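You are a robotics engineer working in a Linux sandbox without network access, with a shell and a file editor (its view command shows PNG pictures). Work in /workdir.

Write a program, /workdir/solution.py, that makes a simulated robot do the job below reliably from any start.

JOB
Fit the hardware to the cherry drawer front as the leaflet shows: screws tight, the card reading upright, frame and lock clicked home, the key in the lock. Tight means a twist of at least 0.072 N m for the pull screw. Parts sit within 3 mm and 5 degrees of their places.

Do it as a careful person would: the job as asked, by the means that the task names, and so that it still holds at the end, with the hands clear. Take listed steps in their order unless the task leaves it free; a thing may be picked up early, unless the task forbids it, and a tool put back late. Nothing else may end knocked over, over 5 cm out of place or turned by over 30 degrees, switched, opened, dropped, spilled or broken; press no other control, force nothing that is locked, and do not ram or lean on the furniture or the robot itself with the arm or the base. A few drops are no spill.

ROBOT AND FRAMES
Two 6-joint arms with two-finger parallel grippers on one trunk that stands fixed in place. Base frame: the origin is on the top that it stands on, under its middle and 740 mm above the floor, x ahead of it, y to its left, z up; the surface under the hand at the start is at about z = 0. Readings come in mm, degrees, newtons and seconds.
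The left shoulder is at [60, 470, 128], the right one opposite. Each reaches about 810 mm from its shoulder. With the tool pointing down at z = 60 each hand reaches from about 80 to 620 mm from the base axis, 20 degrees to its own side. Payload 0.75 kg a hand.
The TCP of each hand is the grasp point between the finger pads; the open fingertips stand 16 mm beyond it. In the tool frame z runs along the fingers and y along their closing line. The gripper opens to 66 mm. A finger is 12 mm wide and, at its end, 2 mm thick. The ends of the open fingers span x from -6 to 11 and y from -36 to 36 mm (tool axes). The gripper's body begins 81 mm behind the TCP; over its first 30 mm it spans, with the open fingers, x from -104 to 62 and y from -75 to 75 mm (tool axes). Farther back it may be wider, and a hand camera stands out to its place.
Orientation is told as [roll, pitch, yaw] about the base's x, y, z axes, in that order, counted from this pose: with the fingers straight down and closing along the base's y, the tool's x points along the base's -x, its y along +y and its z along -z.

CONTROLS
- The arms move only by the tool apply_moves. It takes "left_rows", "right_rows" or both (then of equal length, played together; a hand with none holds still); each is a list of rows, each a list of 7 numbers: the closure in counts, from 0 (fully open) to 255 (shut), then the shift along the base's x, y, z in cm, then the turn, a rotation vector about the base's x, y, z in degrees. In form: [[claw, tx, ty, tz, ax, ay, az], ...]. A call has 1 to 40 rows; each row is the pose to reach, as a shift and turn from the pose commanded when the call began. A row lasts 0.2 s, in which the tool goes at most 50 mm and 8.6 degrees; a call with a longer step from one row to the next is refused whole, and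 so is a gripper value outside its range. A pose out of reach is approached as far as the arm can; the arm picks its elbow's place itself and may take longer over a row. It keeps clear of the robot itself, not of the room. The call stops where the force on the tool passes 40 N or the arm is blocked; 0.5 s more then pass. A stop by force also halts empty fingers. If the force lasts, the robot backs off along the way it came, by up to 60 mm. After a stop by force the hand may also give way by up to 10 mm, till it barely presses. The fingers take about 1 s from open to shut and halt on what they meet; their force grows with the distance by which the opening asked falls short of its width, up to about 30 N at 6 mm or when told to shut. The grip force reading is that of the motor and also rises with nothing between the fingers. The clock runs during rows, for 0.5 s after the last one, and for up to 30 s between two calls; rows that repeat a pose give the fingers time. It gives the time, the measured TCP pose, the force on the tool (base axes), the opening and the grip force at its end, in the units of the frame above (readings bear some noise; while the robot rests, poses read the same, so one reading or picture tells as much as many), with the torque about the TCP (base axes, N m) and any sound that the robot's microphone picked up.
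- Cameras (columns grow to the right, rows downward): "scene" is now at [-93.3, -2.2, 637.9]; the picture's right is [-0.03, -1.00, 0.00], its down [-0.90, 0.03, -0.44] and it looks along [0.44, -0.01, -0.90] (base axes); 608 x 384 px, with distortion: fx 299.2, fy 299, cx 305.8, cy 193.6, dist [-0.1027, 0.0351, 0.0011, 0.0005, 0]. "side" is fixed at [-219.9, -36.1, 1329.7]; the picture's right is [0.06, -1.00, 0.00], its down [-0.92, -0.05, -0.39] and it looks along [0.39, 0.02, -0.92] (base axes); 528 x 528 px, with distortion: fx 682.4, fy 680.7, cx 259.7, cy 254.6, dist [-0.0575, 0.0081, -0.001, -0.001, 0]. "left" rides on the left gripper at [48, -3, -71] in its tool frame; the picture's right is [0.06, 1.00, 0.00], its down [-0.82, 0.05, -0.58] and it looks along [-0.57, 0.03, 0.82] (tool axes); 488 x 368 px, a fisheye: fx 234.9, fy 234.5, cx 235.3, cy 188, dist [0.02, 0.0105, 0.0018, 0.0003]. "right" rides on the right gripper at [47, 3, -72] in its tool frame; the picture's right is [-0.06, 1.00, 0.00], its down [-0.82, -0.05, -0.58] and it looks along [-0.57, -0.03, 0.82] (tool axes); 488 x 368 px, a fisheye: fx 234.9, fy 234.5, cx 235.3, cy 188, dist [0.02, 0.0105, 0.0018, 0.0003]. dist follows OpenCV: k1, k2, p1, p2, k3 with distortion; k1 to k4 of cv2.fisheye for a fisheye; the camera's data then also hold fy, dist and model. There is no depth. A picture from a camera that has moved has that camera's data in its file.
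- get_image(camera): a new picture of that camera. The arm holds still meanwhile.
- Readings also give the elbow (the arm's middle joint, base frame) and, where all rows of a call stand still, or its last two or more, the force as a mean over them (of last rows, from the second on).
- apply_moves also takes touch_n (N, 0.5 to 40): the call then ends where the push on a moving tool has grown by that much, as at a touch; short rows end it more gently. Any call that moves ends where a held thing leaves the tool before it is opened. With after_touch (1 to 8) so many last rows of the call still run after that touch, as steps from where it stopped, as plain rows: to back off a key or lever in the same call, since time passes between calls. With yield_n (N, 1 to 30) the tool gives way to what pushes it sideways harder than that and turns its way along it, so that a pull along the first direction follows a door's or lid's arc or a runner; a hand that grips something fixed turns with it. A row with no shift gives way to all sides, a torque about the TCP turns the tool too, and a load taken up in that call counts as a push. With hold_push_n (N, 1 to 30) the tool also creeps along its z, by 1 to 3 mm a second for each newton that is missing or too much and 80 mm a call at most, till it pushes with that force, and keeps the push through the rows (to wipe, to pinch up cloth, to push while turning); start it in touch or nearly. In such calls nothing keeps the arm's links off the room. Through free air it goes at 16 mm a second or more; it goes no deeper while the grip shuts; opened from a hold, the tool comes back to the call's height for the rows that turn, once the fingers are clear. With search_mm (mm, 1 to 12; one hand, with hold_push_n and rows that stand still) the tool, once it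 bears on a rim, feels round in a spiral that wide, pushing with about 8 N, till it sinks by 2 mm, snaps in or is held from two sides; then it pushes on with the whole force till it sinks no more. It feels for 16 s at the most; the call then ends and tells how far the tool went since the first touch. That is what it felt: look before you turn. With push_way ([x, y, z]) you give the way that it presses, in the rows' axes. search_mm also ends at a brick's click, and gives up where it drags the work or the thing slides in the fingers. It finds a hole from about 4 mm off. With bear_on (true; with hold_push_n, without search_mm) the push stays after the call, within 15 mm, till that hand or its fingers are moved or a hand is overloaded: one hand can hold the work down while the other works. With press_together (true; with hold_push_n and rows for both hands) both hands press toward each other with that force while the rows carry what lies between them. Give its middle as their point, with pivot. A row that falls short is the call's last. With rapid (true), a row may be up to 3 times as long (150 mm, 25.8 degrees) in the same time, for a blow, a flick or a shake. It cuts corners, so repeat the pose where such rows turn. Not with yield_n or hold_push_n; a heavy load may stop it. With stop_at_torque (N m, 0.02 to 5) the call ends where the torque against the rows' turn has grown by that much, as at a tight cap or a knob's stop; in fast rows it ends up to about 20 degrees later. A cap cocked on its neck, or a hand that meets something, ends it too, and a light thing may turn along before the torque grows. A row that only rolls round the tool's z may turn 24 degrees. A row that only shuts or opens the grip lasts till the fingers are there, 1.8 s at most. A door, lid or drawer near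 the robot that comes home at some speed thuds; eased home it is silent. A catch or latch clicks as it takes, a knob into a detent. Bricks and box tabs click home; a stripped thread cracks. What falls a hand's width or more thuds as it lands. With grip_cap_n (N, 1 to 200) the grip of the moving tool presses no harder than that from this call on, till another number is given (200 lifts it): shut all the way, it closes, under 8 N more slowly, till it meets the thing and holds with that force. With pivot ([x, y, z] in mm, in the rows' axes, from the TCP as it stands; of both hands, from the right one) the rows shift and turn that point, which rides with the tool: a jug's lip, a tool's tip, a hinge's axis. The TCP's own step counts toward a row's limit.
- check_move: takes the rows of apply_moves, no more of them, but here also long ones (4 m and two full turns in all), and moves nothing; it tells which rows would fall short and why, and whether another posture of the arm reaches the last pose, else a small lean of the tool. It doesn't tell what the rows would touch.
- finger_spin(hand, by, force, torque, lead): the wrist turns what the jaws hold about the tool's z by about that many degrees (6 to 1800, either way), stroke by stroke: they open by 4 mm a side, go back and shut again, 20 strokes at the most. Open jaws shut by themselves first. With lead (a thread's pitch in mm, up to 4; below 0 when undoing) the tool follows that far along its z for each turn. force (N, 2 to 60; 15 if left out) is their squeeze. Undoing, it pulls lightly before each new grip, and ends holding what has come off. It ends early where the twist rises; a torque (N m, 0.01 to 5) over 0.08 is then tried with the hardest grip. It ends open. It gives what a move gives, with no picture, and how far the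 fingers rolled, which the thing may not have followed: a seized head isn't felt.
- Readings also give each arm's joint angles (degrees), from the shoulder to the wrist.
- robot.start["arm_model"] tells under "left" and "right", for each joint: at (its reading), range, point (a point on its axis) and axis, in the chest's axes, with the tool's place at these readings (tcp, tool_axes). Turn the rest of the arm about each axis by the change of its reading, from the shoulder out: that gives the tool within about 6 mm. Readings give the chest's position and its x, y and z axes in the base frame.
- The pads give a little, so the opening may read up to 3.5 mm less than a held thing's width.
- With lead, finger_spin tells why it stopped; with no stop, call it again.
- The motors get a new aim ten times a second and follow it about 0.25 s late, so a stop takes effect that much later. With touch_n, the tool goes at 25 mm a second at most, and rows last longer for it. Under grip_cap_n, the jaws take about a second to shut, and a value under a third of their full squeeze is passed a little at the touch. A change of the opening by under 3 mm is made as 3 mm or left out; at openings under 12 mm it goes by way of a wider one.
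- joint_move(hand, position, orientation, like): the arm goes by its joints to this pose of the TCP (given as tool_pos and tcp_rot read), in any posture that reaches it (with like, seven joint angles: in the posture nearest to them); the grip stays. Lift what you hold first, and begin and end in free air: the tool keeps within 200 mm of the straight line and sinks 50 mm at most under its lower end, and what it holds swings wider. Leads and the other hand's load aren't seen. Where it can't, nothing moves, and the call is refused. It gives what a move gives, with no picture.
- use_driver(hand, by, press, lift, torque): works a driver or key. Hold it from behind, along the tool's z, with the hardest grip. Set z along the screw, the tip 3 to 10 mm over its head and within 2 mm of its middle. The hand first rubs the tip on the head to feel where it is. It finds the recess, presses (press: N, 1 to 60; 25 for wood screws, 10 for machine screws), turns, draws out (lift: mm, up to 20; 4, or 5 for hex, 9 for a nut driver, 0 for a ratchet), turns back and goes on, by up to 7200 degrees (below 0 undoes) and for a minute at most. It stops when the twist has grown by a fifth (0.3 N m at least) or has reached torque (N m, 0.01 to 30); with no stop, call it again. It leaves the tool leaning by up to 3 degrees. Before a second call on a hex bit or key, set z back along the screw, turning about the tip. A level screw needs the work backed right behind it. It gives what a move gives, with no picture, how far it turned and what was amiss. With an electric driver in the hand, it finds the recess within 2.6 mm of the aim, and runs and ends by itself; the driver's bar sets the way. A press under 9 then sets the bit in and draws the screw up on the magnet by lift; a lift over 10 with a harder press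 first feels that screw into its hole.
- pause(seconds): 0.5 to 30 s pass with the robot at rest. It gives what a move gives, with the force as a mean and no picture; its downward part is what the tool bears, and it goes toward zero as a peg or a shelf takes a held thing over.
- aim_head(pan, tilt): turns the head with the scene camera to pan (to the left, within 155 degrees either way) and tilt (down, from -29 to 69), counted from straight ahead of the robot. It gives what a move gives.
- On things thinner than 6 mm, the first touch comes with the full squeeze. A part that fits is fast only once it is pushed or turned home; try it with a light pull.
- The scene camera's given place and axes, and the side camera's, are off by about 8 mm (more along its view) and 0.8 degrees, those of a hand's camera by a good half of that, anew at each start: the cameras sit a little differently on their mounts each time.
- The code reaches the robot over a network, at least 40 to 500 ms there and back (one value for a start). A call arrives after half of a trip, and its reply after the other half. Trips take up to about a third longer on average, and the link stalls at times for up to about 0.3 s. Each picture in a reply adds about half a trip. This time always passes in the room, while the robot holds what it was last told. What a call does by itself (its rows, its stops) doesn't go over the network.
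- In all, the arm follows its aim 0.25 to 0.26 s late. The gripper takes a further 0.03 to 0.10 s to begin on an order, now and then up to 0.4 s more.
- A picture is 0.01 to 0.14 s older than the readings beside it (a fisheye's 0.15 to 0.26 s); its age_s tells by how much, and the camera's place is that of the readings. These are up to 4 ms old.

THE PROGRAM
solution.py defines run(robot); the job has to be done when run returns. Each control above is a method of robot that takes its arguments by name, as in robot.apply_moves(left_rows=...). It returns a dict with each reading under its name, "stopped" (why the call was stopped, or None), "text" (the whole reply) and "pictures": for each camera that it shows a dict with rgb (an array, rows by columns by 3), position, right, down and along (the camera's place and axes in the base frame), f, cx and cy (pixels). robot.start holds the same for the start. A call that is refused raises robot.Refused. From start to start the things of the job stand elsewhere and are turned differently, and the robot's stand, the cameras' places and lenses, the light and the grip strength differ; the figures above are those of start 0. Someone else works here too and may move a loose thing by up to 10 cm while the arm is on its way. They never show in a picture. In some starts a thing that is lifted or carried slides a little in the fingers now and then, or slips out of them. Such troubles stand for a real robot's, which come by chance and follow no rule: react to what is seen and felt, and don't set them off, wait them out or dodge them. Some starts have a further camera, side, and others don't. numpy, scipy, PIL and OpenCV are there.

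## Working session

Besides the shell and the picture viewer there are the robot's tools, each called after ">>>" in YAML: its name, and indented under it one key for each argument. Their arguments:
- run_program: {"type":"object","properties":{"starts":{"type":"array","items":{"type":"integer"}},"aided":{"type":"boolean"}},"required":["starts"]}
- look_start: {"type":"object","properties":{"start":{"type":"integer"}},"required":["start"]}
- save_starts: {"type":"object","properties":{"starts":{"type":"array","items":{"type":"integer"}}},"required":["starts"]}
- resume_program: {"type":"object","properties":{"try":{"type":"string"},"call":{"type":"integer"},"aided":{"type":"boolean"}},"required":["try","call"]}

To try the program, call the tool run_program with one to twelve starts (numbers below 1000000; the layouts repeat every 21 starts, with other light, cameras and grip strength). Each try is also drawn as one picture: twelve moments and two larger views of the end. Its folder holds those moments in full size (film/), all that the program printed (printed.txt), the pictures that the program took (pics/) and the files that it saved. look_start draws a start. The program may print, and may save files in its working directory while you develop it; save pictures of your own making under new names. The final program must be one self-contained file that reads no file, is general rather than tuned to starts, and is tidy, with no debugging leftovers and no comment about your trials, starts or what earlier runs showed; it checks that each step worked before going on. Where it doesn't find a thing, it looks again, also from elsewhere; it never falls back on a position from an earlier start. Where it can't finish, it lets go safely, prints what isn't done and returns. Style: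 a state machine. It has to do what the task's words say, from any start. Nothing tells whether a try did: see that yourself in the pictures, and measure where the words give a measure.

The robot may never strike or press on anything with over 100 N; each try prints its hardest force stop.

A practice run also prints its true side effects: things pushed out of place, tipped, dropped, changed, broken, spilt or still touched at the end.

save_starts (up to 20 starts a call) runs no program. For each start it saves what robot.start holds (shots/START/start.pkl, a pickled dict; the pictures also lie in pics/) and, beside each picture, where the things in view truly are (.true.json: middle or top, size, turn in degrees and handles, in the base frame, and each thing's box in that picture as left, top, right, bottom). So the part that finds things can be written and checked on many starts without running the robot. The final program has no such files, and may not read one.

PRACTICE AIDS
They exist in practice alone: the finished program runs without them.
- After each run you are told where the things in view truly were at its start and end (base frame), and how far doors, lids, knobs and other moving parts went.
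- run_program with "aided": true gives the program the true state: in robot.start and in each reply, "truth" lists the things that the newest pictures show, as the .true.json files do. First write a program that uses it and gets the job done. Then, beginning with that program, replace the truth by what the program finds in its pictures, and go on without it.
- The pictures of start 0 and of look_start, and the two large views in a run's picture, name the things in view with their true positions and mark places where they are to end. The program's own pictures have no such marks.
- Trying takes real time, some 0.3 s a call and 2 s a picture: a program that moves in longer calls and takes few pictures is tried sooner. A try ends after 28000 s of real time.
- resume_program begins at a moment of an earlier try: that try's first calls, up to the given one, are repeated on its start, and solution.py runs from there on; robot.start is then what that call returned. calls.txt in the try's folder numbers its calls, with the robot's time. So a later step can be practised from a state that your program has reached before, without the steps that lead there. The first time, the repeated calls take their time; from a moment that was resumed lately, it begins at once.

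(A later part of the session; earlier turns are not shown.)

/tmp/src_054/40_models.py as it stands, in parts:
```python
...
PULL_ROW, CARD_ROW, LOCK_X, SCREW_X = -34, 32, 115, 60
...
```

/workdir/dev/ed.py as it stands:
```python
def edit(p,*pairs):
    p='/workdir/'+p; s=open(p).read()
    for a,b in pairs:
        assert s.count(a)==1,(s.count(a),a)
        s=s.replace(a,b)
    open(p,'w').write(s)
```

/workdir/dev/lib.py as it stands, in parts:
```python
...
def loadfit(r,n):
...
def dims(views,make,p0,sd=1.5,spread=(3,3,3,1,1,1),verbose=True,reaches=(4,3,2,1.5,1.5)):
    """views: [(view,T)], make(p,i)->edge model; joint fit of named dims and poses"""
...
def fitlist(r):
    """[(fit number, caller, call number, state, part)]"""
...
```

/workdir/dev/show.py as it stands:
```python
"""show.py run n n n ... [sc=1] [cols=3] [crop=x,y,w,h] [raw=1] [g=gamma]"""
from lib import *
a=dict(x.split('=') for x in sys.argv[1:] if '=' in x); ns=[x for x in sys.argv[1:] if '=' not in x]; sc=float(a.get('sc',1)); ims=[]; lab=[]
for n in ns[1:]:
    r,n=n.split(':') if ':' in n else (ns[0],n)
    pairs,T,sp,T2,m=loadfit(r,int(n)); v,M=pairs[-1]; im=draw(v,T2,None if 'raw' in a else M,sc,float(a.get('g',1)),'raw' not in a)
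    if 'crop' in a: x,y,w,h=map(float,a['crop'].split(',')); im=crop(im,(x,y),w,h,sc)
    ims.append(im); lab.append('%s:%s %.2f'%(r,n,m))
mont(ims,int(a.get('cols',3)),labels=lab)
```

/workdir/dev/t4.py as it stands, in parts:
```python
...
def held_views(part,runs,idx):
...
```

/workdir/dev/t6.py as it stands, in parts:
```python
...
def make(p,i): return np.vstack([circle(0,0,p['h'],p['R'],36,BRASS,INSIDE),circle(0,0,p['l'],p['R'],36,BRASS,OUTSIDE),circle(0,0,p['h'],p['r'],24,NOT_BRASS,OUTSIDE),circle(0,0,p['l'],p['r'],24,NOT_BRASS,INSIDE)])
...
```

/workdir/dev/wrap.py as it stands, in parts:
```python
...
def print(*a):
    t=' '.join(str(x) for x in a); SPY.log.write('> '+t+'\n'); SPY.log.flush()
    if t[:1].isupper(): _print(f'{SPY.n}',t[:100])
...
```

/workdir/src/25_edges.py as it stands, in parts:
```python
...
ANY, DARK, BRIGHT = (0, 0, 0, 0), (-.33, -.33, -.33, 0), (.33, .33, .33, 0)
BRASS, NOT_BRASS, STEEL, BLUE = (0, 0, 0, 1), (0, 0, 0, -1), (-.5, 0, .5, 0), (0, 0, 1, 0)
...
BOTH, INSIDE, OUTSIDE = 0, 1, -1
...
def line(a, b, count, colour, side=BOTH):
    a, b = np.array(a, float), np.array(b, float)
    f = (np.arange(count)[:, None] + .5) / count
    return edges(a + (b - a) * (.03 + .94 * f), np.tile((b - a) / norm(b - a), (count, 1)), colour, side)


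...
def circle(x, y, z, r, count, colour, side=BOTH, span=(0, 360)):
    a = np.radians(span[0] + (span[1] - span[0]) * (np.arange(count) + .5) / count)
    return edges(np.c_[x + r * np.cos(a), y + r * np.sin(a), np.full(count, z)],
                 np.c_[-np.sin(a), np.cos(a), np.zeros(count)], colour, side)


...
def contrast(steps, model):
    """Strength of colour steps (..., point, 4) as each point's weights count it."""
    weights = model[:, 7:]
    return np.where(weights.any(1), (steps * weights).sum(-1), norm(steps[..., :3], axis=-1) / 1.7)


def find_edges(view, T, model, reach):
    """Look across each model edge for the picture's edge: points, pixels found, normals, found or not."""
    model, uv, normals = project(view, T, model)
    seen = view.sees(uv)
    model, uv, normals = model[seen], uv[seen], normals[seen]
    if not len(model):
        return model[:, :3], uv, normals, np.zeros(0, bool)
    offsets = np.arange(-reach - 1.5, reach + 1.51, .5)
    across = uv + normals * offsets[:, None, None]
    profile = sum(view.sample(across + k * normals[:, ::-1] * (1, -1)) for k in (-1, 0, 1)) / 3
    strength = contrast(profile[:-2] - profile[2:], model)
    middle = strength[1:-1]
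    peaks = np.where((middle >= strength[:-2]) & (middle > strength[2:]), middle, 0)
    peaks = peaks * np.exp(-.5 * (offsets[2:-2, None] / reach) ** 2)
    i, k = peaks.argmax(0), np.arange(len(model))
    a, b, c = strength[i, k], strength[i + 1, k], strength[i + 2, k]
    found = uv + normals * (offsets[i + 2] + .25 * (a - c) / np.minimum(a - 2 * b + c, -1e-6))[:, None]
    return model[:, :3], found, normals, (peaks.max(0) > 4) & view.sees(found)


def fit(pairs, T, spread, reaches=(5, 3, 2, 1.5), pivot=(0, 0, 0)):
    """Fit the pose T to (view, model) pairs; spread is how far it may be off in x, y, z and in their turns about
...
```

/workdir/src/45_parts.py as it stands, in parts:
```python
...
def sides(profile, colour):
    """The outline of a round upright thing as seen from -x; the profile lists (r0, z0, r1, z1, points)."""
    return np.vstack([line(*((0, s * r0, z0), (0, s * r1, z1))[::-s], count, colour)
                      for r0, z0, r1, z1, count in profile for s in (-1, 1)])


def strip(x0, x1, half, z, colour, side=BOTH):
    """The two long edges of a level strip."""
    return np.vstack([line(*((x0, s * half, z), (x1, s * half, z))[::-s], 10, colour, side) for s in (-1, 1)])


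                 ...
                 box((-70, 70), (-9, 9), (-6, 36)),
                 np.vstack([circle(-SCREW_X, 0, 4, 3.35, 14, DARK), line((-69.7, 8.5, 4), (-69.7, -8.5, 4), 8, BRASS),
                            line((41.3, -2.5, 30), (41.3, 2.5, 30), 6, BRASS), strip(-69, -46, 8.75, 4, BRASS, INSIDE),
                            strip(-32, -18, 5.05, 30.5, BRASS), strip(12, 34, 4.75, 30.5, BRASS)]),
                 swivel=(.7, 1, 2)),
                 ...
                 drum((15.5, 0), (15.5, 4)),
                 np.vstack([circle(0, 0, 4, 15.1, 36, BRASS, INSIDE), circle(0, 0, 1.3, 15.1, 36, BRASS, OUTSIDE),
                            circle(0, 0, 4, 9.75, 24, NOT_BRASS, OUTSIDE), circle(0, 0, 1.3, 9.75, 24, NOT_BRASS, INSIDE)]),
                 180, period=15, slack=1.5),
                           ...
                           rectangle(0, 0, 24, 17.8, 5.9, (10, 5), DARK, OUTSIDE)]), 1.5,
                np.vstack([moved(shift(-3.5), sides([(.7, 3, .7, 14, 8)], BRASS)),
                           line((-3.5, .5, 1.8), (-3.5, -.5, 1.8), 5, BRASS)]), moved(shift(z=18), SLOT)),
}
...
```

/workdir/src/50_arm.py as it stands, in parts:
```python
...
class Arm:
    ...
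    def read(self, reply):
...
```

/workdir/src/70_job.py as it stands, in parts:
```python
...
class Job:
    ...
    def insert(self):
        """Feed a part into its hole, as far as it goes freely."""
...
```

View /tmp/m.png

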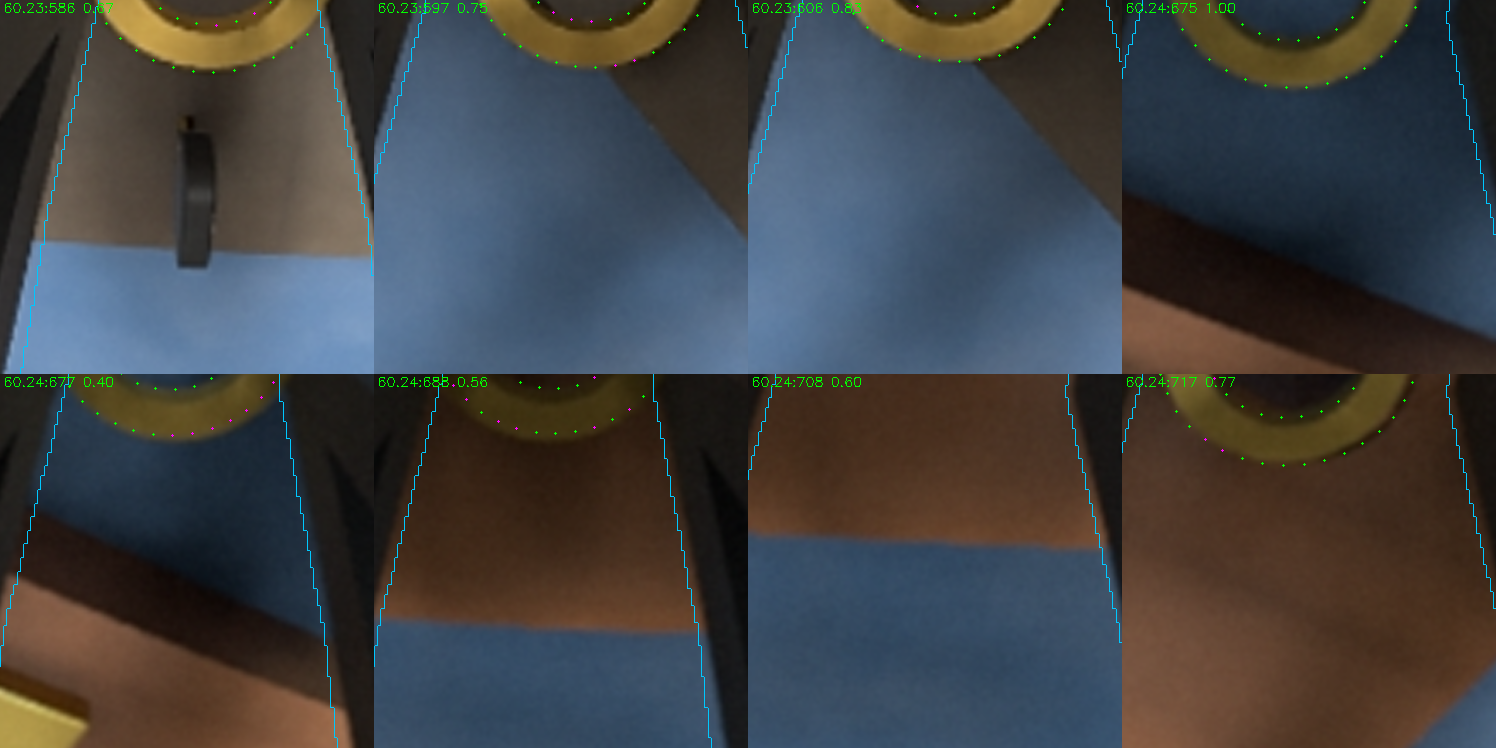

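```bash
cd /workdir && python3 dev/show.py 60.23 586 597 606 60.24:675 60.24:677 60.24:688 60.24:708 60.24:717 sc=3.4 cols=4 crop=238,165,110,110
```

```text
(no output)
```

View /tmp/m.png

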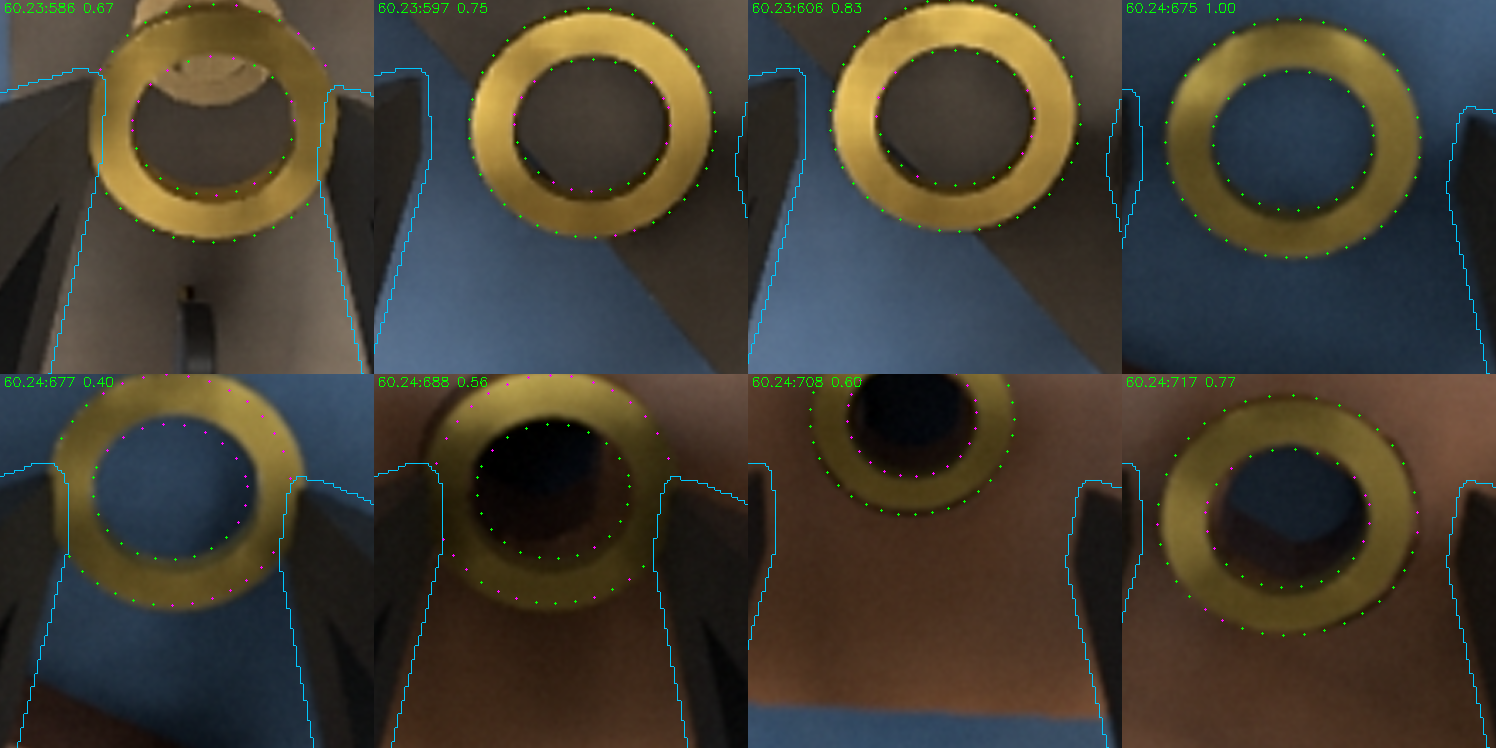

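```bash
cd /workdir && cp -r src /tmp/src_060 && cat > /tmp/e.py <<'E'
import sys,re; sys.path.insert(0,'dev')
from ed import edit
edit('src/25_edges.py',
('''    a, b, c = strength[i, k], strength[i + 1, k], strength[i + 2, k]
''','''    # Yellowness picks an edge well but draws it toward its darker side, so the colours themselves place it.
    steps = (profile[:-2] - profile[2:])[..., :3]
    plain = (steps * steps[i + 1, k]).sum(-1)
    tops = (plain[1:-1] >= plain[:-2]) & (plain[1:-1] > plain[2:]) & (abs(np.arange(len(middle))[:, None] - i) < 3)
    moves = tops.any(0) & (model[:, 10] != 0)
    i, strength = np.where(moves, tops.argmax(0), i), np.where(moves, plain, strength)
    a, b, c = strength[i, k], strength[i + 1, k], strength[i + 2, k]
'''))
E
python3 /tmp/e.py; cat dev/t4.py | head -30; cat dev/t6.py | head -30; cat dev/t3.py
```

```text
from lib import *
def held_views(part,runs,idx):
    P=PARTS[part]; out=[]
    for r in runs:
        L=[n for n,w,c,st,pt in fitlist(r) if w=='feel' and pt==part][::3]
        sts=[pickle.load(open(f,'rb')) for f in sorted(glob.glob(rundir(r)+'/state_*.pkl'))]
        d=[s[3] for s in sts if s[0]=='carry' and s[3]['name']==part][0]; eye=d['left' if P.stand=='board' else 'right']['eye']
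        for i in idx:
            v=loadfit(r,L[i])[0][0][0]; out.append((v,v.T@inv(eye)@d['grasped']))
    return out
if __name__=='__main__':
    P=PARTS['pull']; V=held_views('pull',['55.13','55.16','55.10'],(1,4)); ims=[]
    for v,T in V:
        T,m=fit([(v,P.shank)],T,(.4,1.5,3,*P.loose),pivot=(-8,0,22))
        ims.append(crop(draw(v,T,P.shank,2.6,.7,True),(240,150),100,270,2.6))
    mont(ims,6)
from t4 import *
V=held_views('ring',['54.0','54.2','54.4','54.9','55.10','55.11','55.14','55.17','55.8'],(1,2,4))
def make(p,i): return np.vstack([circle(0,0,p['h'],p['R'],36,BRASS,INSIDE),circle(0,0,p['l'],p['R'],36,BRASS,OUTSIDE),circle(0,0,p['h'],p['r'],24,NOT_BRASS,OUTSIDE),circle(0,0,p['l'],p['r'],24,NOT_BRASS,INSIDE)])
P,Ts=dims(V,make,dict(R=15.1,r=9.8,h=4,l=0),spread=(.15,.5,.3,.3,.3,.1),reaches=(3,2,1.5))
M=make(P,0); o=[]
for v,T in V:
    U,m=fit([(v,M)],T,(.4,1.5,3,.7,.7,2),pivot=(0,0,6)); o.append([m,*(inv(T)@U)[:3,3]])
print(np.array(o).T)
mont([crop(draw(v,T,M,3,.7,True),v.pixels(T,[(0,0,2)])[0],110,100,3) for (v,_),T in list(zip(V,Ts))[9:18:2]],5)
"""in-hand estimates of a part over a carry, recomputed offline"""
from lib import *
part=sys.argv[1]; P=PARTS[part]
for r in sys.argv[2:] or [f'{a}.{d.split("start")[1]}' for a in(54,55) for d in sorted(glob.glob(f'/workdir/runs/0{a}_start*'))]:
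    L=[n for n,w,c,st,pt in fitlist(r) if w=='feel' and pt==part][::3][:9]
    if not L: continue
    sts=[pickle.load(open(f,'rb')) for f in sorted(glob.glob(rundir(r)+'/state_*.pkl'))]
    d=[s[3] for s in sts if s[0]=='carry' and s[3]['name']==part]
    if not d: continue
    d=d[0]; G=d['grasped']; eye=d['left' if P.stand=='board' else 'right']['eye']; out=[]; old=[]
    for n in L:
        pairs,T,sp,T2,m=loadfit(r,n); v=pairs[0][0]; T=v.T@inv(eye)@G; pads=apply(inv(G),(0,0,TIP-5))
        T3,m3=max((fit([(v,P.shank)],T@shift(z=z),(.4,1.5,3,*P.loose),pivot=pads) for z in(0,-4,-8)),key=lambda f:f[1]-.015*norm(f[0][:3,3]-T[:3,3]))
        D=inv(T)@T3; out.append([m3,*D[:3,3],*rotvec(D[:3,:3])]); old.append(m)
    o=np.array(out); print(r,'old %.2f'%np.mean(old),'m',o[:,0].min().round(2),o[:,0].mean().round(2),'y %.1f±%.1f'%(o[:,2].mean(),o[:,2].std()),'yaw %.1f±%.1f'%(o[:,6].mean(),o[:,6].std()),'pitch %.1f'%o[:,5].mean(),'z',o[:,3].round(1))
```

```bash
cd /workdir/dev && sed -i 's/P\.loose/P.swivel/' t3.py t4.py t5.py && sed -i "s/'55.8'\],(1,2,4))/'55.8','60.23','60.24'],(0,1))/; /^mont/d" t6.py && python3 t6.py; for p in pull key; do echo $p; python3 t3.py $p 55.10 55.11 55.13 55.14 55.16 55.17 55.8 60.23 60.24 60.21 2>&1 | cut -c1-170; done; git -C /workdir status >/dev/null 2>&1; cat t5.py | head -20
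```

```text
{'R': '14.85±0.03', 'r': '9.92±0.03', 'h': '4.57±0.16', 'l': '0.23±0.17'} med 0.19
[[ 0.72  0.8   0.85  0.88  0.85  0.85  0.59  0.84  0.74  0.78  0.76  0.86  0.64  0.67  0.84  0.79  0.59  0.69  0.55  0.68  0.71  0.76]
 [ 0.15  0.38 -0.23 -0.15 -0.25 -0.21 -0.23 -0.54  0.14  0.08 -0.22 -0.28 -0.06  0.28  0.    0.28 -0.05 -0.06 -0.08  0.14  0.38  0.18]
 [ 0.29  0.04 -0.11 -0.09 -0.02 -0.07 -0.09  0.03 -0.2  -0.14  0.07 -0.   -0.11 -0.11 -0.12  0.05 -0.22 -0.19 -0.12 -0.02 -0.09 -0.23]
 [ 2.1   0.86  0.09  0.04 -0.19 -0.28  0.01  0.73 -0.24 -0.2  -0.4  -0.28  1.66  0.52  0.85  0.1  -0.14 -0.06  0.74 -0.44  0.4   0.89]]
pull
55.10 old 0.71 m 0.76 0.82 y 0.6±0.2 yaw 0.3±0.2 pitch 0.6 z [0.6 0.7 2.  0.1 0.1 0.1 0.1 0.3 0.8]
55.11 old 0.68 m 0.7 0.82 y 0.4±0.4 yaw 0.3±0.4 pitch 1.3 z [ 0.4  0.6 -0.1 -0.  -0.6 -0.7 -0.7 -0.4 -0.9]
55.13 old 0.69 m 0.71 0.82 y 0.3±0.6 yaw -0.2±0.4 pitch 1.1 z [ 2.2  0.4  0.5 -0.2  0.1  0.1]
55.14 old 0.80 m 0.28 0.79 y 0.3±0.4 yaw 0.6±0.3 pitch 0.8 z [ 1.2  0.5 -0.6  0.  -0.9 -0.   0.   0.  -3.4]
55.16 old 0.80 m 0.8 0.86 y 0.8±0.2 yaw 0.5±0.2 pitch 1.1 z [ 0.7  0.8  0.8 -0.3  0.  -0.5  0.2 -0.2 -0.3]
55.17 old 0.76 m 0.71 0.83 y -0.6±0.5 yaw -0.8±0.5 pitch 0.4 z [ 0.5  0.6 -1.  -0.7 -0.4 -0.4 -0.5 -1.1 -0. ]
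55.8 old 0.71 m 0.32 0.74 y 0.4±0.5 yaw 0.4±0.6 pitch 0.1 z [ 0.4  0.4  2.  -0.5 -0.7 -0.6 -0.   0.1 -7.6]
60.23 old 0.96 m 0.81 0.85 y 0.5±0.3 yaw 0.3±0.1 pitch 0.8 z [ 0.2  0.4  0.2 -0.1 -0.2 -0.  -0.2  0. ]
60.24 old 0.88 m 0.78 0.82 y 0.5±0.5 yaw 0.6±0.4 pitch 1.1 z [ 1.2  0.8  2.9 -0.3 -0.5 -0.4 -0.3 -0.4 -0.3]
60.21 old 0.88 m 0.76 0.84 y 0.5±0.3 yaw 0.5±0.2 pitch 0.9 z [ 0.6  0.5  0.3  0.2 -0.1 -0.   0.  -0.2  0.1]
key
55.10 old 0.43 m 0.0 0.6 y 0.1±0.2 yaw 0.0±0.0 pitch -0.0 z [ 1.2 -0.   0.1  0.1 -1.8 -1.3  3.1 -1.3  0. ]
55.11 old 0.29 m 0.62 0.83 y -0.3±0.2 yaw 0.0±0.0 pitch 0.0 z [-3.  -0.1 -1.  -0.9 -1.2 -2.6 -3.4 -0.9  2.4]
55.14 old 0.43 m 0.67 0.86 y 0.1±0.1 yaw 0.0±0.0 pitch 0.0 z [-0.4 -0.1 -0.2 -0.2 -0.6  0.3 -2.5 -1.3 -0.3]
55.17 old 0.51 m 0.33 0.62 y 0.0±0.5 yaw -0.0±0.1 pitch 0.0 z [-2.4 -1.8 -2.1 -1.8 -2.2 -2.8 -4.4 -0.7 -0. ]
55.8 old 0.27 m 0.62 0.78 y -0.3±0.1 yaw 0.1±0.0 pitch 0.0 z [-1.   0.4  0.5  0.5  0.5  0.4  0.5 -1.2 -1.5]
from t4 import *
runs=['55.13','55.16','55.10','55.11','55.12','55.14','55.5','55.6','55.7','55.8','54.1','54.15']
V=held_views('pull',runs,(1,4))
def make(p,i): return np.vstack([circle(-SCREW_X, 0, 4, p['r'], 14, DARK), line((p['e'], 8.5, 4), (p['e'], -8.5, 4), 8, BRASS),
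   line((p['far'], -2.5, 30), (p['far'], 2.5, 30), 8, BRASS)]
   + [line(*((-69.4, s * p['w'], 4), (-46, s * p['w'], 4))[::-s], 12, BRASS, INSIDE) for s in (-1, 1)]
   + [line(*((a, s * p[k], 30.5), (b, s * p[k], 30.5))[::-s], 9, BRASS) for s in (-1, 1) for a,b,k in((-32,-18,'b1'),(12,34,'b2'))])
P,Ts=dims(V,make,dict(r=3.3,e=-69.4,far=41.6,w=8.5,b1=5.1,b2=5.1),spread=(.15,.5,.3,.3,.3,.7),reaches=(3,2,1.5))
print(np.array([[*(inv(T)@U)[:3,3],*rotvec((inv(T)@U)[:3,:3])] for (v,T),U in zip(V,Ts)]).std(0))
V=held_views('key',['54.0','54.2','54.4','54.9','55.10','55.11','55.14','55.17','55.8'],(2,3))
def make(p,i): return np.vstack([line((-3.5, -p['t'], 3), (-3.5, -p['t'], 14), 8, BRASS), line((-3.5, p['t'], 14), (-3.5, p['t'], 3), 8, BRASS),line((-3.5, .5, p['z']), (-3.5, -.5, p['z']), 6, BRASS)])
P,Ts=dims(V,make,dict(t=1,z=1),spread=(.1,.5,.1,.1,.1,.1),reaches=(3,2,1.5))
```

```bash
cd /workdir/dev && cat > t10.py <<'E'
from t4 import *
import lib
runs=['54.0','54.2','54.4','54.9','55.10','55.11','55.14','55.17','55.8','60.23']
G=[]
for r in runs:
    n=len([n for n,w,c,st,pt in fitlist(r) if w=='feel' and pt=='ring'][::3]); G.append(held_views('ring',[r],range(min(n,6))))
H=[]
for r in runs[:-1]:
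    L=[n for n,w,c,st,pt in fitlist(r) if st=='check' and pt=='ring' and w!='locate']; p,T,*_=loadfit(r,L[0]); H.append((p[0][0],T))
src=open('/workdir/src/25_edges.py').read()
def ev(name,make,p0,hybrid):
    exec(src if hybrid else src.replace('moves = tops.any(0) &','moves = False &'),lib.__dict__)
    P,_=lib.dims([g[i] for g in G for i in(0,1,len(g)-1)],make,p0,spread=(.15,.5,.3,.3,.3,.1),reaches=(3,2,1.5)); M=make(P,0); S=[];Z=[];ms=[]
    for g in G:
        F=[lib.fit([(v,M)],T,(.4,1.5,3,.7,.7,2),pivot=(0,0,6)) for v,T in g]; z=[(inv(T)@U)[2,3] for (v,T),(U,m) in zip(g,F)]; S.append(np.std(z)); Z.append(np.mean(z)); ms+=[m for U,m in F]
    o=np.array([[*(inv(T)@U)[:3,3],m] for v,T in H for U,m in [lib.fit([(v,M)],T,(2,2,2,.4,.4,2))]])
    print(name,'in-run sd %.2f between %.2f'%(np.mean(S),np.std(Z)),'match %.2f min %.2f'%(np.mean(ms),min(ms)),'home',o.mean(0),o.std(0))
    o=np.array([[*(inv(T)@U)[:2,3]] for v,T in H for U,m in [lib.fit([(v,M)],T,(2,2,.1,.1,.1,2))]]); print('   tight',o.T.round(1).tolist())
def four(p,i): return np.vstack([circle(0,0,p['h'],p['R'],36,BRASS,INSIDE),circle(0,0,p['l'],p['R'],36,BRASS,OUTSIDE),circle(0,0,p['h'],p['r'],24,NOT_BRASS,OUTSIDE),circle(0,0,p['l'],p['r'],24,NOT_BRASS,INSIDE)])
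def three(p,i): return np.vstack([circle(0,0,4,p['R'],36,BRASS,INSIDE),circle(0,0,p['l'],p['R'],36,BRASS,OUTSIDE),circle(0,0,4,p['r'],24,NOT_BRASS,OUTSIDE)])
def anyt(p,i): return np.vstack([circle(0,0,4,p['R'],36,ANY,INSIDE),circle(0,0,p['l'],p['R'],36,ANY,OUTSIDE),circle(0,0,4,p['r'],24,ANY,OUTSIDE)])
def top(p,i): return np.vstack([circle(0,0,4,p['R'],36,BRASS,INSIDE),circle(0,0,p['l'],p['R'],36,BRASS,OUTSIDE),circle(0,0,4,p['r'],24,NOT_BRASS,OUTSIDE),circle(0,0,4,p['r'],24,DARK,INSIDE)])
ev('log4',four,dict(R=15.1,r=9.8,h=4,l=1),0); ev('hyb4',four,dict(R=15.1,r=9.8,h=4,l=1),1); ev('hyb3',three,dict(R=15,r=10,l=1),1); ev('any',anyt,dict(R=15,r=10,l=1),1); ev('top',top,dict(R=15,r=10,l=1),1)
E
python3 t10.py
```

```text
{'R': '15.26±0.03', 'r': '9.58±0.02', 'h': '4.57±0.14', 'l': '2.11±0.14'} med 0.28
log4 in-run sd 0.63 between 0.54 match 0.76 min 0.54 home [-0.15 -0.04  0.35  0.8 ] [0.39 0.27 0.92 0.08]
   tight [[-0.3, 0.1, 0.3, -0.2, -0.1, -0.2, 0.2, 0.5, 0.0], [-0.1, -0.3, 0.4, 0.2, 0.3, -0.1, -0.2, -0.0, -0.0]]
{'R': '14.89±0.03', 'r': '9.84±0.02', 'h': '4.64±0.15', 'l': '0.70±0.16'} med 0.25
hyb4 in-run sd 0.59 between 0.57 match 0.69 min 0.52 home [-0.87 -0.16  1.76  0.72] [0.5  0.3  1.06 0.04]
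   tight [[-0.4, -0.2, 0.0, -0.4, -0.3, -0.3, 0.0, 0.3, -0.2], [-0.4, -0.5, 0.4, 0.3, 0.3, -0.3, -0.5, 0.0, 0.1]]
{'R': '14.97±0.02', 'r': '9.94±0.02', 'l': '-0.29±0.13'} med 0.19
hyb3 in-run sd 0.68 between 0.54 match 0.71 min 0.53 home [-0.56 -0.12  1.57  0.75] [0.5  0.3  1.04 0.04]
   tight [[-0.2, 0.0, 0.3, -0.1, -0.1, -0.1, 0.2, 0.5, 0.1], [-0.4, -0.5, 0.3, 0.4, 0.3, 0.1, -0.3, 0.0, 0.1]]
{'R': '14.92±0.02', 'r': '9.93±0.02', 'l': '-0.46±0.11'} med 0.11
any in-run sd 0.18 between 0.34 match 0.85 min 0.57 home [ 0.12 -0.    0.11  0.81] [0.28 0.34 0.46 0.14]
   tight [[-0.0, 0.3, 0.4, -0.1, -0.0, -0.0, 0.4, 0.6, 0.1], [-0.4, -0.5, 0.4, 0.4, 0.4, -0.3, -0.3, -0.0, 0.2]]
{'R': '14.99±0.02', 'r': '9.81±0.01', 'l': '0.24±0.08'} med 0.17
top in-run sd 0.21 between 0.42 match 0.67 min 0.49 home [-0.42 -0.05  0.98  0.76] [0.42 0.28 0.74 0.04]
   tight [[-0.2, 0.1, 0.2, -0.2, -0.1, -0.2, 0.2, 0.5, -0.1], [-0.4, -0.4, 0.4, 0.3, 0.3, -0.2, -0.4, -0.0, 0.1]]
```

```bash
cd /workdir && cp /tmp/src_060/25_edges.py src/25_edges.py && cat > /tmp/e.py <<'E'
import sys,re; sys.path.insert(0,'dev')
from ed import edit
edit('src/25_edges.py',
('''    """Strength of colour steps (..., point, 4) as each point's weights count it."""
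    weights = model[:, 7:]
    return np.where(weights.any(1), (steps * weights).sum(-1), norm(steps[..., :3], axis=-1) / 1.7)
''','''    """Strength of colour steps (..., point, 4) as each point's weights count it.
    Yellowness would draw an edge toward its darker side, so it only tells which steps count."""
    weights, yellow = model[:, 7:10], model[:, 10]
    plain = np.where(weights.any(1), (steps[..., :3] * weights).sum(-1), norm(steps[..., :3], axis=-1) / 1.7)
    return plain * np.where(yellow, np.clip(steps[..., 3] * yellow / 4, 0, 1), 1)
'''))
E
python3 /tmp/e.py; cd dev; sed -i '$d' t10.py; echo "ev('gated3',three,dict(R=15,r=10,l=0),1); ev('gated4',four,dict(R=15,r=10,h=4,l=0),1)" >> t10.py; python3 t10.py; python3 t5.py
```

```text
{'R': '14.96±0.02', 'r': '9.87±0.02', 'l': '-0.24±0.12'} med 0.15
gated3 in-run sd 0.35 between 0.49 match 0.79 min 0.46 home [-0.42 -0.08  1.14  0.76] [0.46 0.27 0.88 0.11]
   tight [[-0.2, 0.1, 0.3, -0.2, -0.0, -0.0, 0.3, 0.5, 0.1], [-0.3, -0.5, 0.4, 0.2, 0.4, -0.4, -0.3, -0.1, 0.1]]
{'R': '14.90±0.02', 'r': '9.86±0.02', 'h': '4.42±0.14', 'l': '0.11±0.14'} med 0.17
gated4 in-run sd 0.25 between 0.46 match 0.75 min 0.42 home [-0.41 -0.11  1.09  0.69] [0.45 0.27 0.91 0.08]
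   tight [[-0.3, -0.0, 0.2, -0.2, -0.1, 0.2, 0.2, 0.4, 0.0], [-0.3, -0.5, 0.4, 0.3, 0.4, -0.3, -0.3, -0.1, -0.0]]
{'r': '3.39±0.01', 'e': '-69.80±0.03', 'far': '41.61±0.13', 'w': '8.85±0.01', 'b1': '5.38±0.01', 'b2': '5.34±0.02'} med 0.14
[0.39 0.31 0.31 0.63 0.56 0.23]
{'t': '1.00±0.01', 'z': '1.48±0.08'} med 0.08
```

```bash
cd /workdir && cat > /tmp/e.py <<'E'
import sys,re; sys.path.insert(0,'dev')
from ed import edit
edit('src/45_parts.py',
('circle(-SCREW_X, 0, 4, 3.35, 14, DARK), line((-69.7, 8.5, 4), (-69.7, -8.5, 4), 8, BRASS)','circle(-SCREW_X, 0, 4, 3.4, 14, DARK), line((-69.8, 8.5, 4), (-69.8, -8.5, 4), 8, BRASS)'),
('line((41.3, -2.5, 30), (41.3, 2.5, 30), 6, BRASS), strip(-69, -46, 8.75, 4','line((41.6, -2.5, 30), (41.6, 2.5, 30), 6, BRASS), strip(-69, -46, 8.85, 4'),
('strip(-32, -18, 5.05, 30.5, BRASS), strip(12, 34, 4.75, 30.5, BRASS)','strip(-32, -18, 5.35, 30.5, BRASS), strip(12, 34, 5.35, 30.5, BRASS)'),
('''circle(0, 0, 4, 15.1, 36, BRASS, INSIDE), circle(0, 0, 1.3, 15.1, 36, BRASS, OUTSIDE),
                            circle(0, 0, 4, 9.75, 24, NOT_BRASS, OUTSIDE), circle(0, 0, 1.3, 9.75, 24, NOT_BRASS, INSIDE)''',
'''circle(0, 0, 4, 14.95, 36, BRASS, INSIDE), circle(0, 0, 0, 14.95, 36, BRASS, OUTSIDE),
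                            circle(0, 0, 4, 9.9, 24, NOT_BRASS, OUTSIDE)'''),
('sides([(.7, 3, .7, 14, 8)], BRASS)','sides([(1, 3, 1, 14, 8)], BRASS)'),('line((-3.5, .5, 1.8), (-3.5, -.5, 1.8)','line((-3.5, .5, 1.5), (-3.5, -.5, 1.5)'))
E
python3 /tmp/e.py; cd dev; for p in pull key; do echo $p; python3 t3.py $p 55.10 55.11 55.13 55.14 55.16 55.17 55.8 60.23 60.24 54.0 54.2 54.9 2>&1 | cut -c1-170; done
```

```text
pull
55.10 old 0.71 m 0.86 0.89 y 0.4±0.2 yaw 0.1±0.1 pitch -0.1 z [ 0.2  0.2 -0.5 -0.2 -0.3 -0.2  0.6 -0.   0.5]
55.11 old 0.68 m 0.82 0.86 y 0.4±0.2 yaw 0.4±0.2 pitch 0.7 z [ 0.5 -0.1 -1.2 -0.5 -1.  -1.1 -1.1 -1.1 -1.4]
55.13 old 0.69 m 0.87 0.91 y 0.3±0.2 yaw -0.2±0.1 pitch 0.3 z [ 0.4 -0.1 -0.3  0.3  0.3 -0.3]
55.14 old 0.80 m 0.31 0.85 y -0.2±0.2 yaw 0.2±0.2 pitch -0.1 z [ 0.5  0.3 -0.4 -0.2  0.4 -0.2  0.4  0.5 -2.6]
55.16 old 0.80 m 0.88 0.93 y 0.5±0.2 yaw 0.2±0.1 pitch 0.5 z [-0.   0.1  0.2 -1.2 -1.2 -1.  -0.7 -0.7 -1. ]
55.17 old 0.76 m 0.85 0.95 y 0.4±0.1 yaw 0.1±0.1 pitch 1.5 z [-0.   0.1 -5.8 -5.2 -5.  -5.  -5.  -5.  -4.9]
55.8 old 0.71 m 0.44 0.77 y 0.1±0.7 yaw 0.1±0.6 pitch 0.2 z [ 0.6  0.2 -0.7 -0.9 -0.8 -0.7 -0.2 -0.1 -6.5]
60.23 old 0.96 m 0.88 0.91 y 0.2±0.2 yaw 0.0±0.1 pitch 0.3 z [ 0.2  0.1 -0.3 -0.7 -0.5 -0.5 -0.5  0. ]
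60.24 old 0.88 m 0.81 0.87 y 0.4±0.2 yaw 0.5±0.2 pitch 0.5 z [ 0.7  0.2 -0.8 -0.4 -0.8 -0.7 -0.8  0.2  0.4]
54.0 old 0.79 m 0.87 0.93 y -0.1±0.1 yaw -0.2±0.1 pitch 1.6 z [ 0.2 -0.2 -2.9 -3.  -3.  -3.  -2.6 -2.4 -2.2]
54.2 old 0.76 m 0.85 0.87 y 0.1±0.1 yaw 0.1±0.1 pitch 0.3 z [ 0.  -0.3 -0.4 -0.7 -0.6 -0.6 -1.1 -0.7 -0.7]
54.9 old 0.67 m 0.85 0.93 y 0.2±0.1 yaw -0.0±0.1 pitch 2.2 z [ 0.3  0.3 -4.3 -3.9 -5.1 -5.2 -5.  -5. ]
key
55.10 old 0.43 m 0.0 0.67 y 0.0±0.1 yaw 0.0±0.0 pitch -0.0 z [ 0.1  0.4  0.1 -0.7 -1.5 -1.   3.4  0.   0. ]
55.11 old 0.29 m 0.76 0.87 y -0.3±0.0 yaw 0.0±0.0 pitch 0.0 z [-2.5 -0.  -0.8 -0.7 -0.9 -2.2 -2.5 -0.7  2.7]
55.14 old 0.43 m 0.86 0.97 y -0.0±0.1 yaw -0.0±0.0 pitch 0.0 z [-0.4  0.   0.  -0.  -0.5  0.4 -1.8 -0.8  0. ]
55.17 old 0.51 m 0.67 0.84 y 0.3±0.1 yaw -0.0±0.0 pitch 0.1 z [-3.4 -1.5 -1.9 -2.6 -3.6 -4.  -3.6 -0.5  4.1]
55.8 old 0.27 m 0.76 0.96 y -0.3±0.0 yaw -0.0±0.0 pitch -0.0 z [-0.8  0.6  0.7  0.9  0.7  0.6  0.6 -0.   0.6]
54.0 old 0.40 m 0.0 0.73 y 0.2±0.2 yaw -0.0±0.0 pitch -0.0 z [-0.2  0.1 -0.2 -2.7 -1.5 -1.2  3.  -0.4  0. ]
54.2 old 0.52 m 0.48 0.84 y -0.0±0.4 yaw 0.0±0.0 pitch 0.0 z [ 0.6  0.4 -0.1 -0.1 -0.3 -0.6 -3.7 -0.1 -1.6]
54.9 old 0.47 m 0.67 0.86 y 0.4±0.1 yaw 0.0±0.0 pitch 0.1 z [-1.  -1.1 -1.  -1.  -1.  -1.8 -2.5 -1.  -1.9]
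```

```bash
cd /workdir && python3 dev/lg.py 60 start=22 from=383 to=420 w=150 | cut -c1-200; python3 dev/lg.py 60 start=25 from=342 to=398 w=150 | cut -c1-200;  python3 dev/lg.py 60 start=24 from=380 to=424 w=150 | cut -c1-200
```

```text
##### /060_start22
> truth [ 278. -344. 77.] [('label card' [276.0 -326.0 14.0] -83.0 18)]
> Trouble in carry: sim drop 0.2
=== recover card @383 t=637.5
=== seek card @385 t=641.8
 431:.16> hunt [ 278. -346.7 -0.8] -81.2 [7.7 1.8] 1.0
=== take card @387 t=643.5
> grasp gap -16.0 spin -94.2 [ 5.4 0. 15.5] [ 0. 20. 0.]
 432:.42 433:.93> grasp gap -0.6 spin 42.4 [-32. 0. 15.1] [-0.0 0. 0.0]
390 656.7 mv [] r [272.3 -295.7 101.8] [11.9 41.0 105.0] F[2.1 3.6 -0.2] w48.0 g0.0 ['the right wrist leant on something up to 26 N']
 434:.98 435:.98 436:.98 437:.98394 660.5 mv [] r [278.4 -285.7 75.7] [1.2 44.1 93.6] F[-2.3 -3.4 1.8] w47.8 g0.1 stopped in row 4 (right hand): the force on the tool passed its limi
> truth [ 278. -286. 76.] [('label card' [276.0 -325.0 14.0] -83.0 18)]
> Trouble in take: the right arm was stopped: stopped in row 4 (right hand): the force on the tool passed its limit at 46 N (the readings are from aft
=== recover card @394 t=660.5
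395 661.7 mv [('grip_cap_n' 200)] r [278.6 -285.8 75.5] [1.6 44.0 94.2] F[2.7 5.7 1.0] w57.8 g0.0 ['stops so far: 1 the hardest at 46 N']
396 663.8 mv [] r [277.7 -286.5 104.1] [1.9 44.4 94.2] F[0.4 0.1 -3.8] w58.1 g0.1 ['stops so far: 1 the hardest at 46 N']
=== seek card @396 t=663.8
397 667.7 mv [] r [282.1 -342.9 127.6] [2.3 1.4 93.3] F[9.8 5.0 2.3] w66.0 g0.1 ['stops so far: 1 the hardest at 46 N']
 438:.34> hunt [ 276.7 -326.6 -1.4] -79.9 [12.6 2.2] 1.0
=== take card @398 t=667.7
> grasp gap -9.3 spin 50.3 [-32. 0. 15.1] [-0.0 0. 0.0]
399 673.4 mv [] r [274.7 -295.8 93.5] [17.6 29.9 108.5] F[-6.1 -6.8 -3.3] w48.0 g0.1 ['stops so far: 1 the hardest at 46 N']
 439:.50 440:.75> grasp gap -16.0 spin -87.7 [32. 0. 15.1] [ 0. 30. 0.]
401 682.5 mv [] r [285.5 -362.2 91.6] [-17.5 26.2 -91.5] F[5.6 0.0 -3.1] w48.0 g0.0 ['stops so far: 1 the hardest at 46 N']
 441:.20 442:.96403 684.6 mv [] r [287.1 -347.3 75.4] [-12.7 18.5 -88.5] F[6.4 0.5 -0.8] w48.0 g0.2 ['stops so far: 1 the hardest at 46 N']
 443:1.00 444:1.00405 686.5 mv [] r [282.0 -350.9 51.9] [-8.3 14.5 -85.0] F[10.0 2.2 -0.9] w48.0 g0.1 ['stops so far: 1 the hardest at 46 N']
 445:1.00 446:1.00407 688.4 mv [] r [279.1 -354.8 44.8] [-7.5 13.5 -84.4] F[-0.6 0.8 0.6] w48.0 g0.1 ['stops so far: 1 the hardest at 46 N']
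408 690.1 mv [] r [280.3 -354.2 45.2] [-7.5 13.5 -84.5] F[-2.7 -1.2 0.2] w48.0 g0.1 ['stops so far: 1 the hardest at 46 N']
409 691.9 mv [] r [281.3 -352.9 44.5] [-7.0 13.5 -84.3] F[-1.2 -0.6 2.1] w48.0 g0.1 ['stops so far: 1 the hardest at 46 N']
410 693.8 mv [] r [280.6 -353.6 44.7] [-7.3 13.5 -84.4] F[-1.2 -0.5 0.3] w48.0 g0.1 ['stops so far: 1 the hardest at 46 N']
411 695.8 mv [] r [279.9 -355.1 39.8] [-7.0 13.4 -84.2] F[0.5 0.4 4.1] w48.0 g0.1 ['stops so far: 1 the hardest at 46 N']
 447:1.00 448:1.00> grasp [0.4 0.0 0.4]
413 697.9 mv [('grip_cap_n' 6)] r [279.6 -355.3 39.7] [-7.2 13.4 -84.5] F[-4.7 -0.8 2.0] w37.4 g8.5 ['stops so far: 1 the hardest at 46 N']
> width 37.4
414 700.2 mv [] r [280.7 -354.8 45.8] [-8.3 13.2 -84.7] F[-0.8 0.2 -3.0] w37.4 g8.3 ['stops so far: 1 the hardest at 46 N']
415 702.9 mv [] r [281.4 -354.8 55.6] [-9.1 13.0 -84.8] F[4.4 1.9 -6.1] w37.4 g8.3 ['stops so far: 1 the hardest at 46 N']
 449:1.00 450:1.00 451:1.00417 704.8 mv [] r [279.4 -355.4 88.8] [-9.3 13.0 -85.1] F[-5.5 -1.5 -6.2] w37.4 g8.0 ['stops so far: 1 the hardest at 46 N']
 452:1.00 453:1.00 454:1.00=== carry card @418 t=704.8
419 708.1 mv [] r [216.0 -230.5 88.6] [-9.5 13.0 -84.9] F[-0.1 -2.1 -1.0] w8.4 g0.0 stopped in row 6 (right hand): the held thing left the tool; the c
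> truth [ 216. -230. 89.] [('label card' [262.0 -307.0 1.0] -103.0 0)]
> Trouble in carry: the right arm was stopped: stopped in row 6 (right hand): the held thing left the tool
=== recover card @419 t=708.1
420 710.2 mv [] r [215.9 -232.1 115.4] [-9.8 12.7 -85.1] F[1.3 0.5 -4.0] w0.0 g0.0 ['stops so far: 1 the hardest at 46 N']
##### /060_start25
> truth [215. -40. 82.] [('label card' [242.0 -20.0 22.0] 10.0 4)]
> Trouble in carry: sim drop 0.8
=== recover card @342 t=584.7
=== seek card @344 t=588.6
 390:.00> hunt [230.2 -30.5 -0.9] 14.3 [-1.0 9.6] 1.0
=== take card @346 t=591.1
> grasp gap 202.2 spin -55.3 [ 0. 0. 15.1] [0. 0. 0.]
 391:.20 392:.38> truth [230. -27. 95.] [('label card' [242.0 -20.0 22.0] 10.0 4)]
> Trouble in take: the card is not where it lay
=== recover card @348 t=601.1
=== seek card @350 t=604.8
 393:.49> hunt [260.6 -25.0 0.8] 13.6 [-3.2 8.6 ] 0.9
=== take card @352 t=606.9
> grasp gap 187.4 spin -53.8 [ 0. 0. 15.1] [0. 0. 0.]
 394:.37 395:1.00> grasp gap 183.9 spin -53.9 [ 0. 0. 15.1] [0. 0. 0.]
 396:1.00 397:1.00 398:1.00 399:1.00 400:1.00 401:1.00> grasp [ 2.9 7.2 -6.0]
> width 0.0
> truth [249. -28. 41.] [('label card' [242.0 -22.0 22.0] 9.0 4)]
> Trouble in take: the fingers missed the card
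=== recover card @372 t=638.2
=== seek card @374 t=641.5
 402:.51> hunt [253.9 -29.2 8.9] 13.1 [-3.7 9.7] 0.9
=== take card @376 t=643.4
> grasp gap 188.7 spin -55.2 [ 0. 0. 15.1] [0. 0. 0.]
 403:.50 404:1.00> grasp gap 181.2 spin -53.9 [ 0. 0. 15.1] [0. 0. 0.]
 405:1.00 406:1.00 407:1.00 408:1.00 409:.22 410:1.00> grasp [ 1.8 8.4 -3.6]
> width 0.0
> truth [249. -32. 39.] [('label card' [242.0 -26.0 22.0] 10.0 4)]
> Trouble in take: the fingers missed the card
=== recover card @396 t=674.5
=== seek card @398 t=677.8
##### /060_start24
> truth [ 294. -260. 78.] [('label card' [287.0 -249.0 1.0] -59.0 0)]
> Trouble in carry: sim drop 0.4
=== recover card @380 t=643.7
=== seek card @382 t=647.5
 395:.00> hunt [ 294.9 -261.6 -0.1] -56.9 [-0.5 0.2] 1.0
=== take card @384 t=648.9
> grasp gap 51.6 spin 80.5 [ 0. 0. 15.1] [0. 0. 0.0]
 396:.74 397:1.00> grasp gap 60.3 spin 78.3 [ 0. 0. 15.1] [0. 0. 0.0]
 398:1.00 399:1.00 400:1.00 401:1.00 402:1.00 403:1.00> grasp [ 0.5 -0.4 -0.3]
> width 39.9
> truth [ 293. -245. 39.] [('label card' [286.0 -250.0 1.0] -59.0 0)]
> Trouble in take: the card has slipped out of the fingers
=== recover card @400 t=682.4
=== seek card @402 t=686.7
 404:.00> hunt [ 290.5 -256.8 1.4 ] -56.7 [-1.3 0.4] 1.0
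=== take card @404 t=688.5
> grasp gap 58.6 spin 79.0 [ 0. 0. 15.1] [0. 0. 0.0]
 405:1.00 406:1.00> grasp gap 59.1 spin 79.5 [ 0. 0. 15.1] [0. 0. 0.0]
 407:1.00 408:1.00 409:1.00 410:1.00 411:1.00 412:1.00> grasp [ 0.9 0.0 -0.5]
> width 38.0
 413:1.00 414:1.00 415:1.00
```

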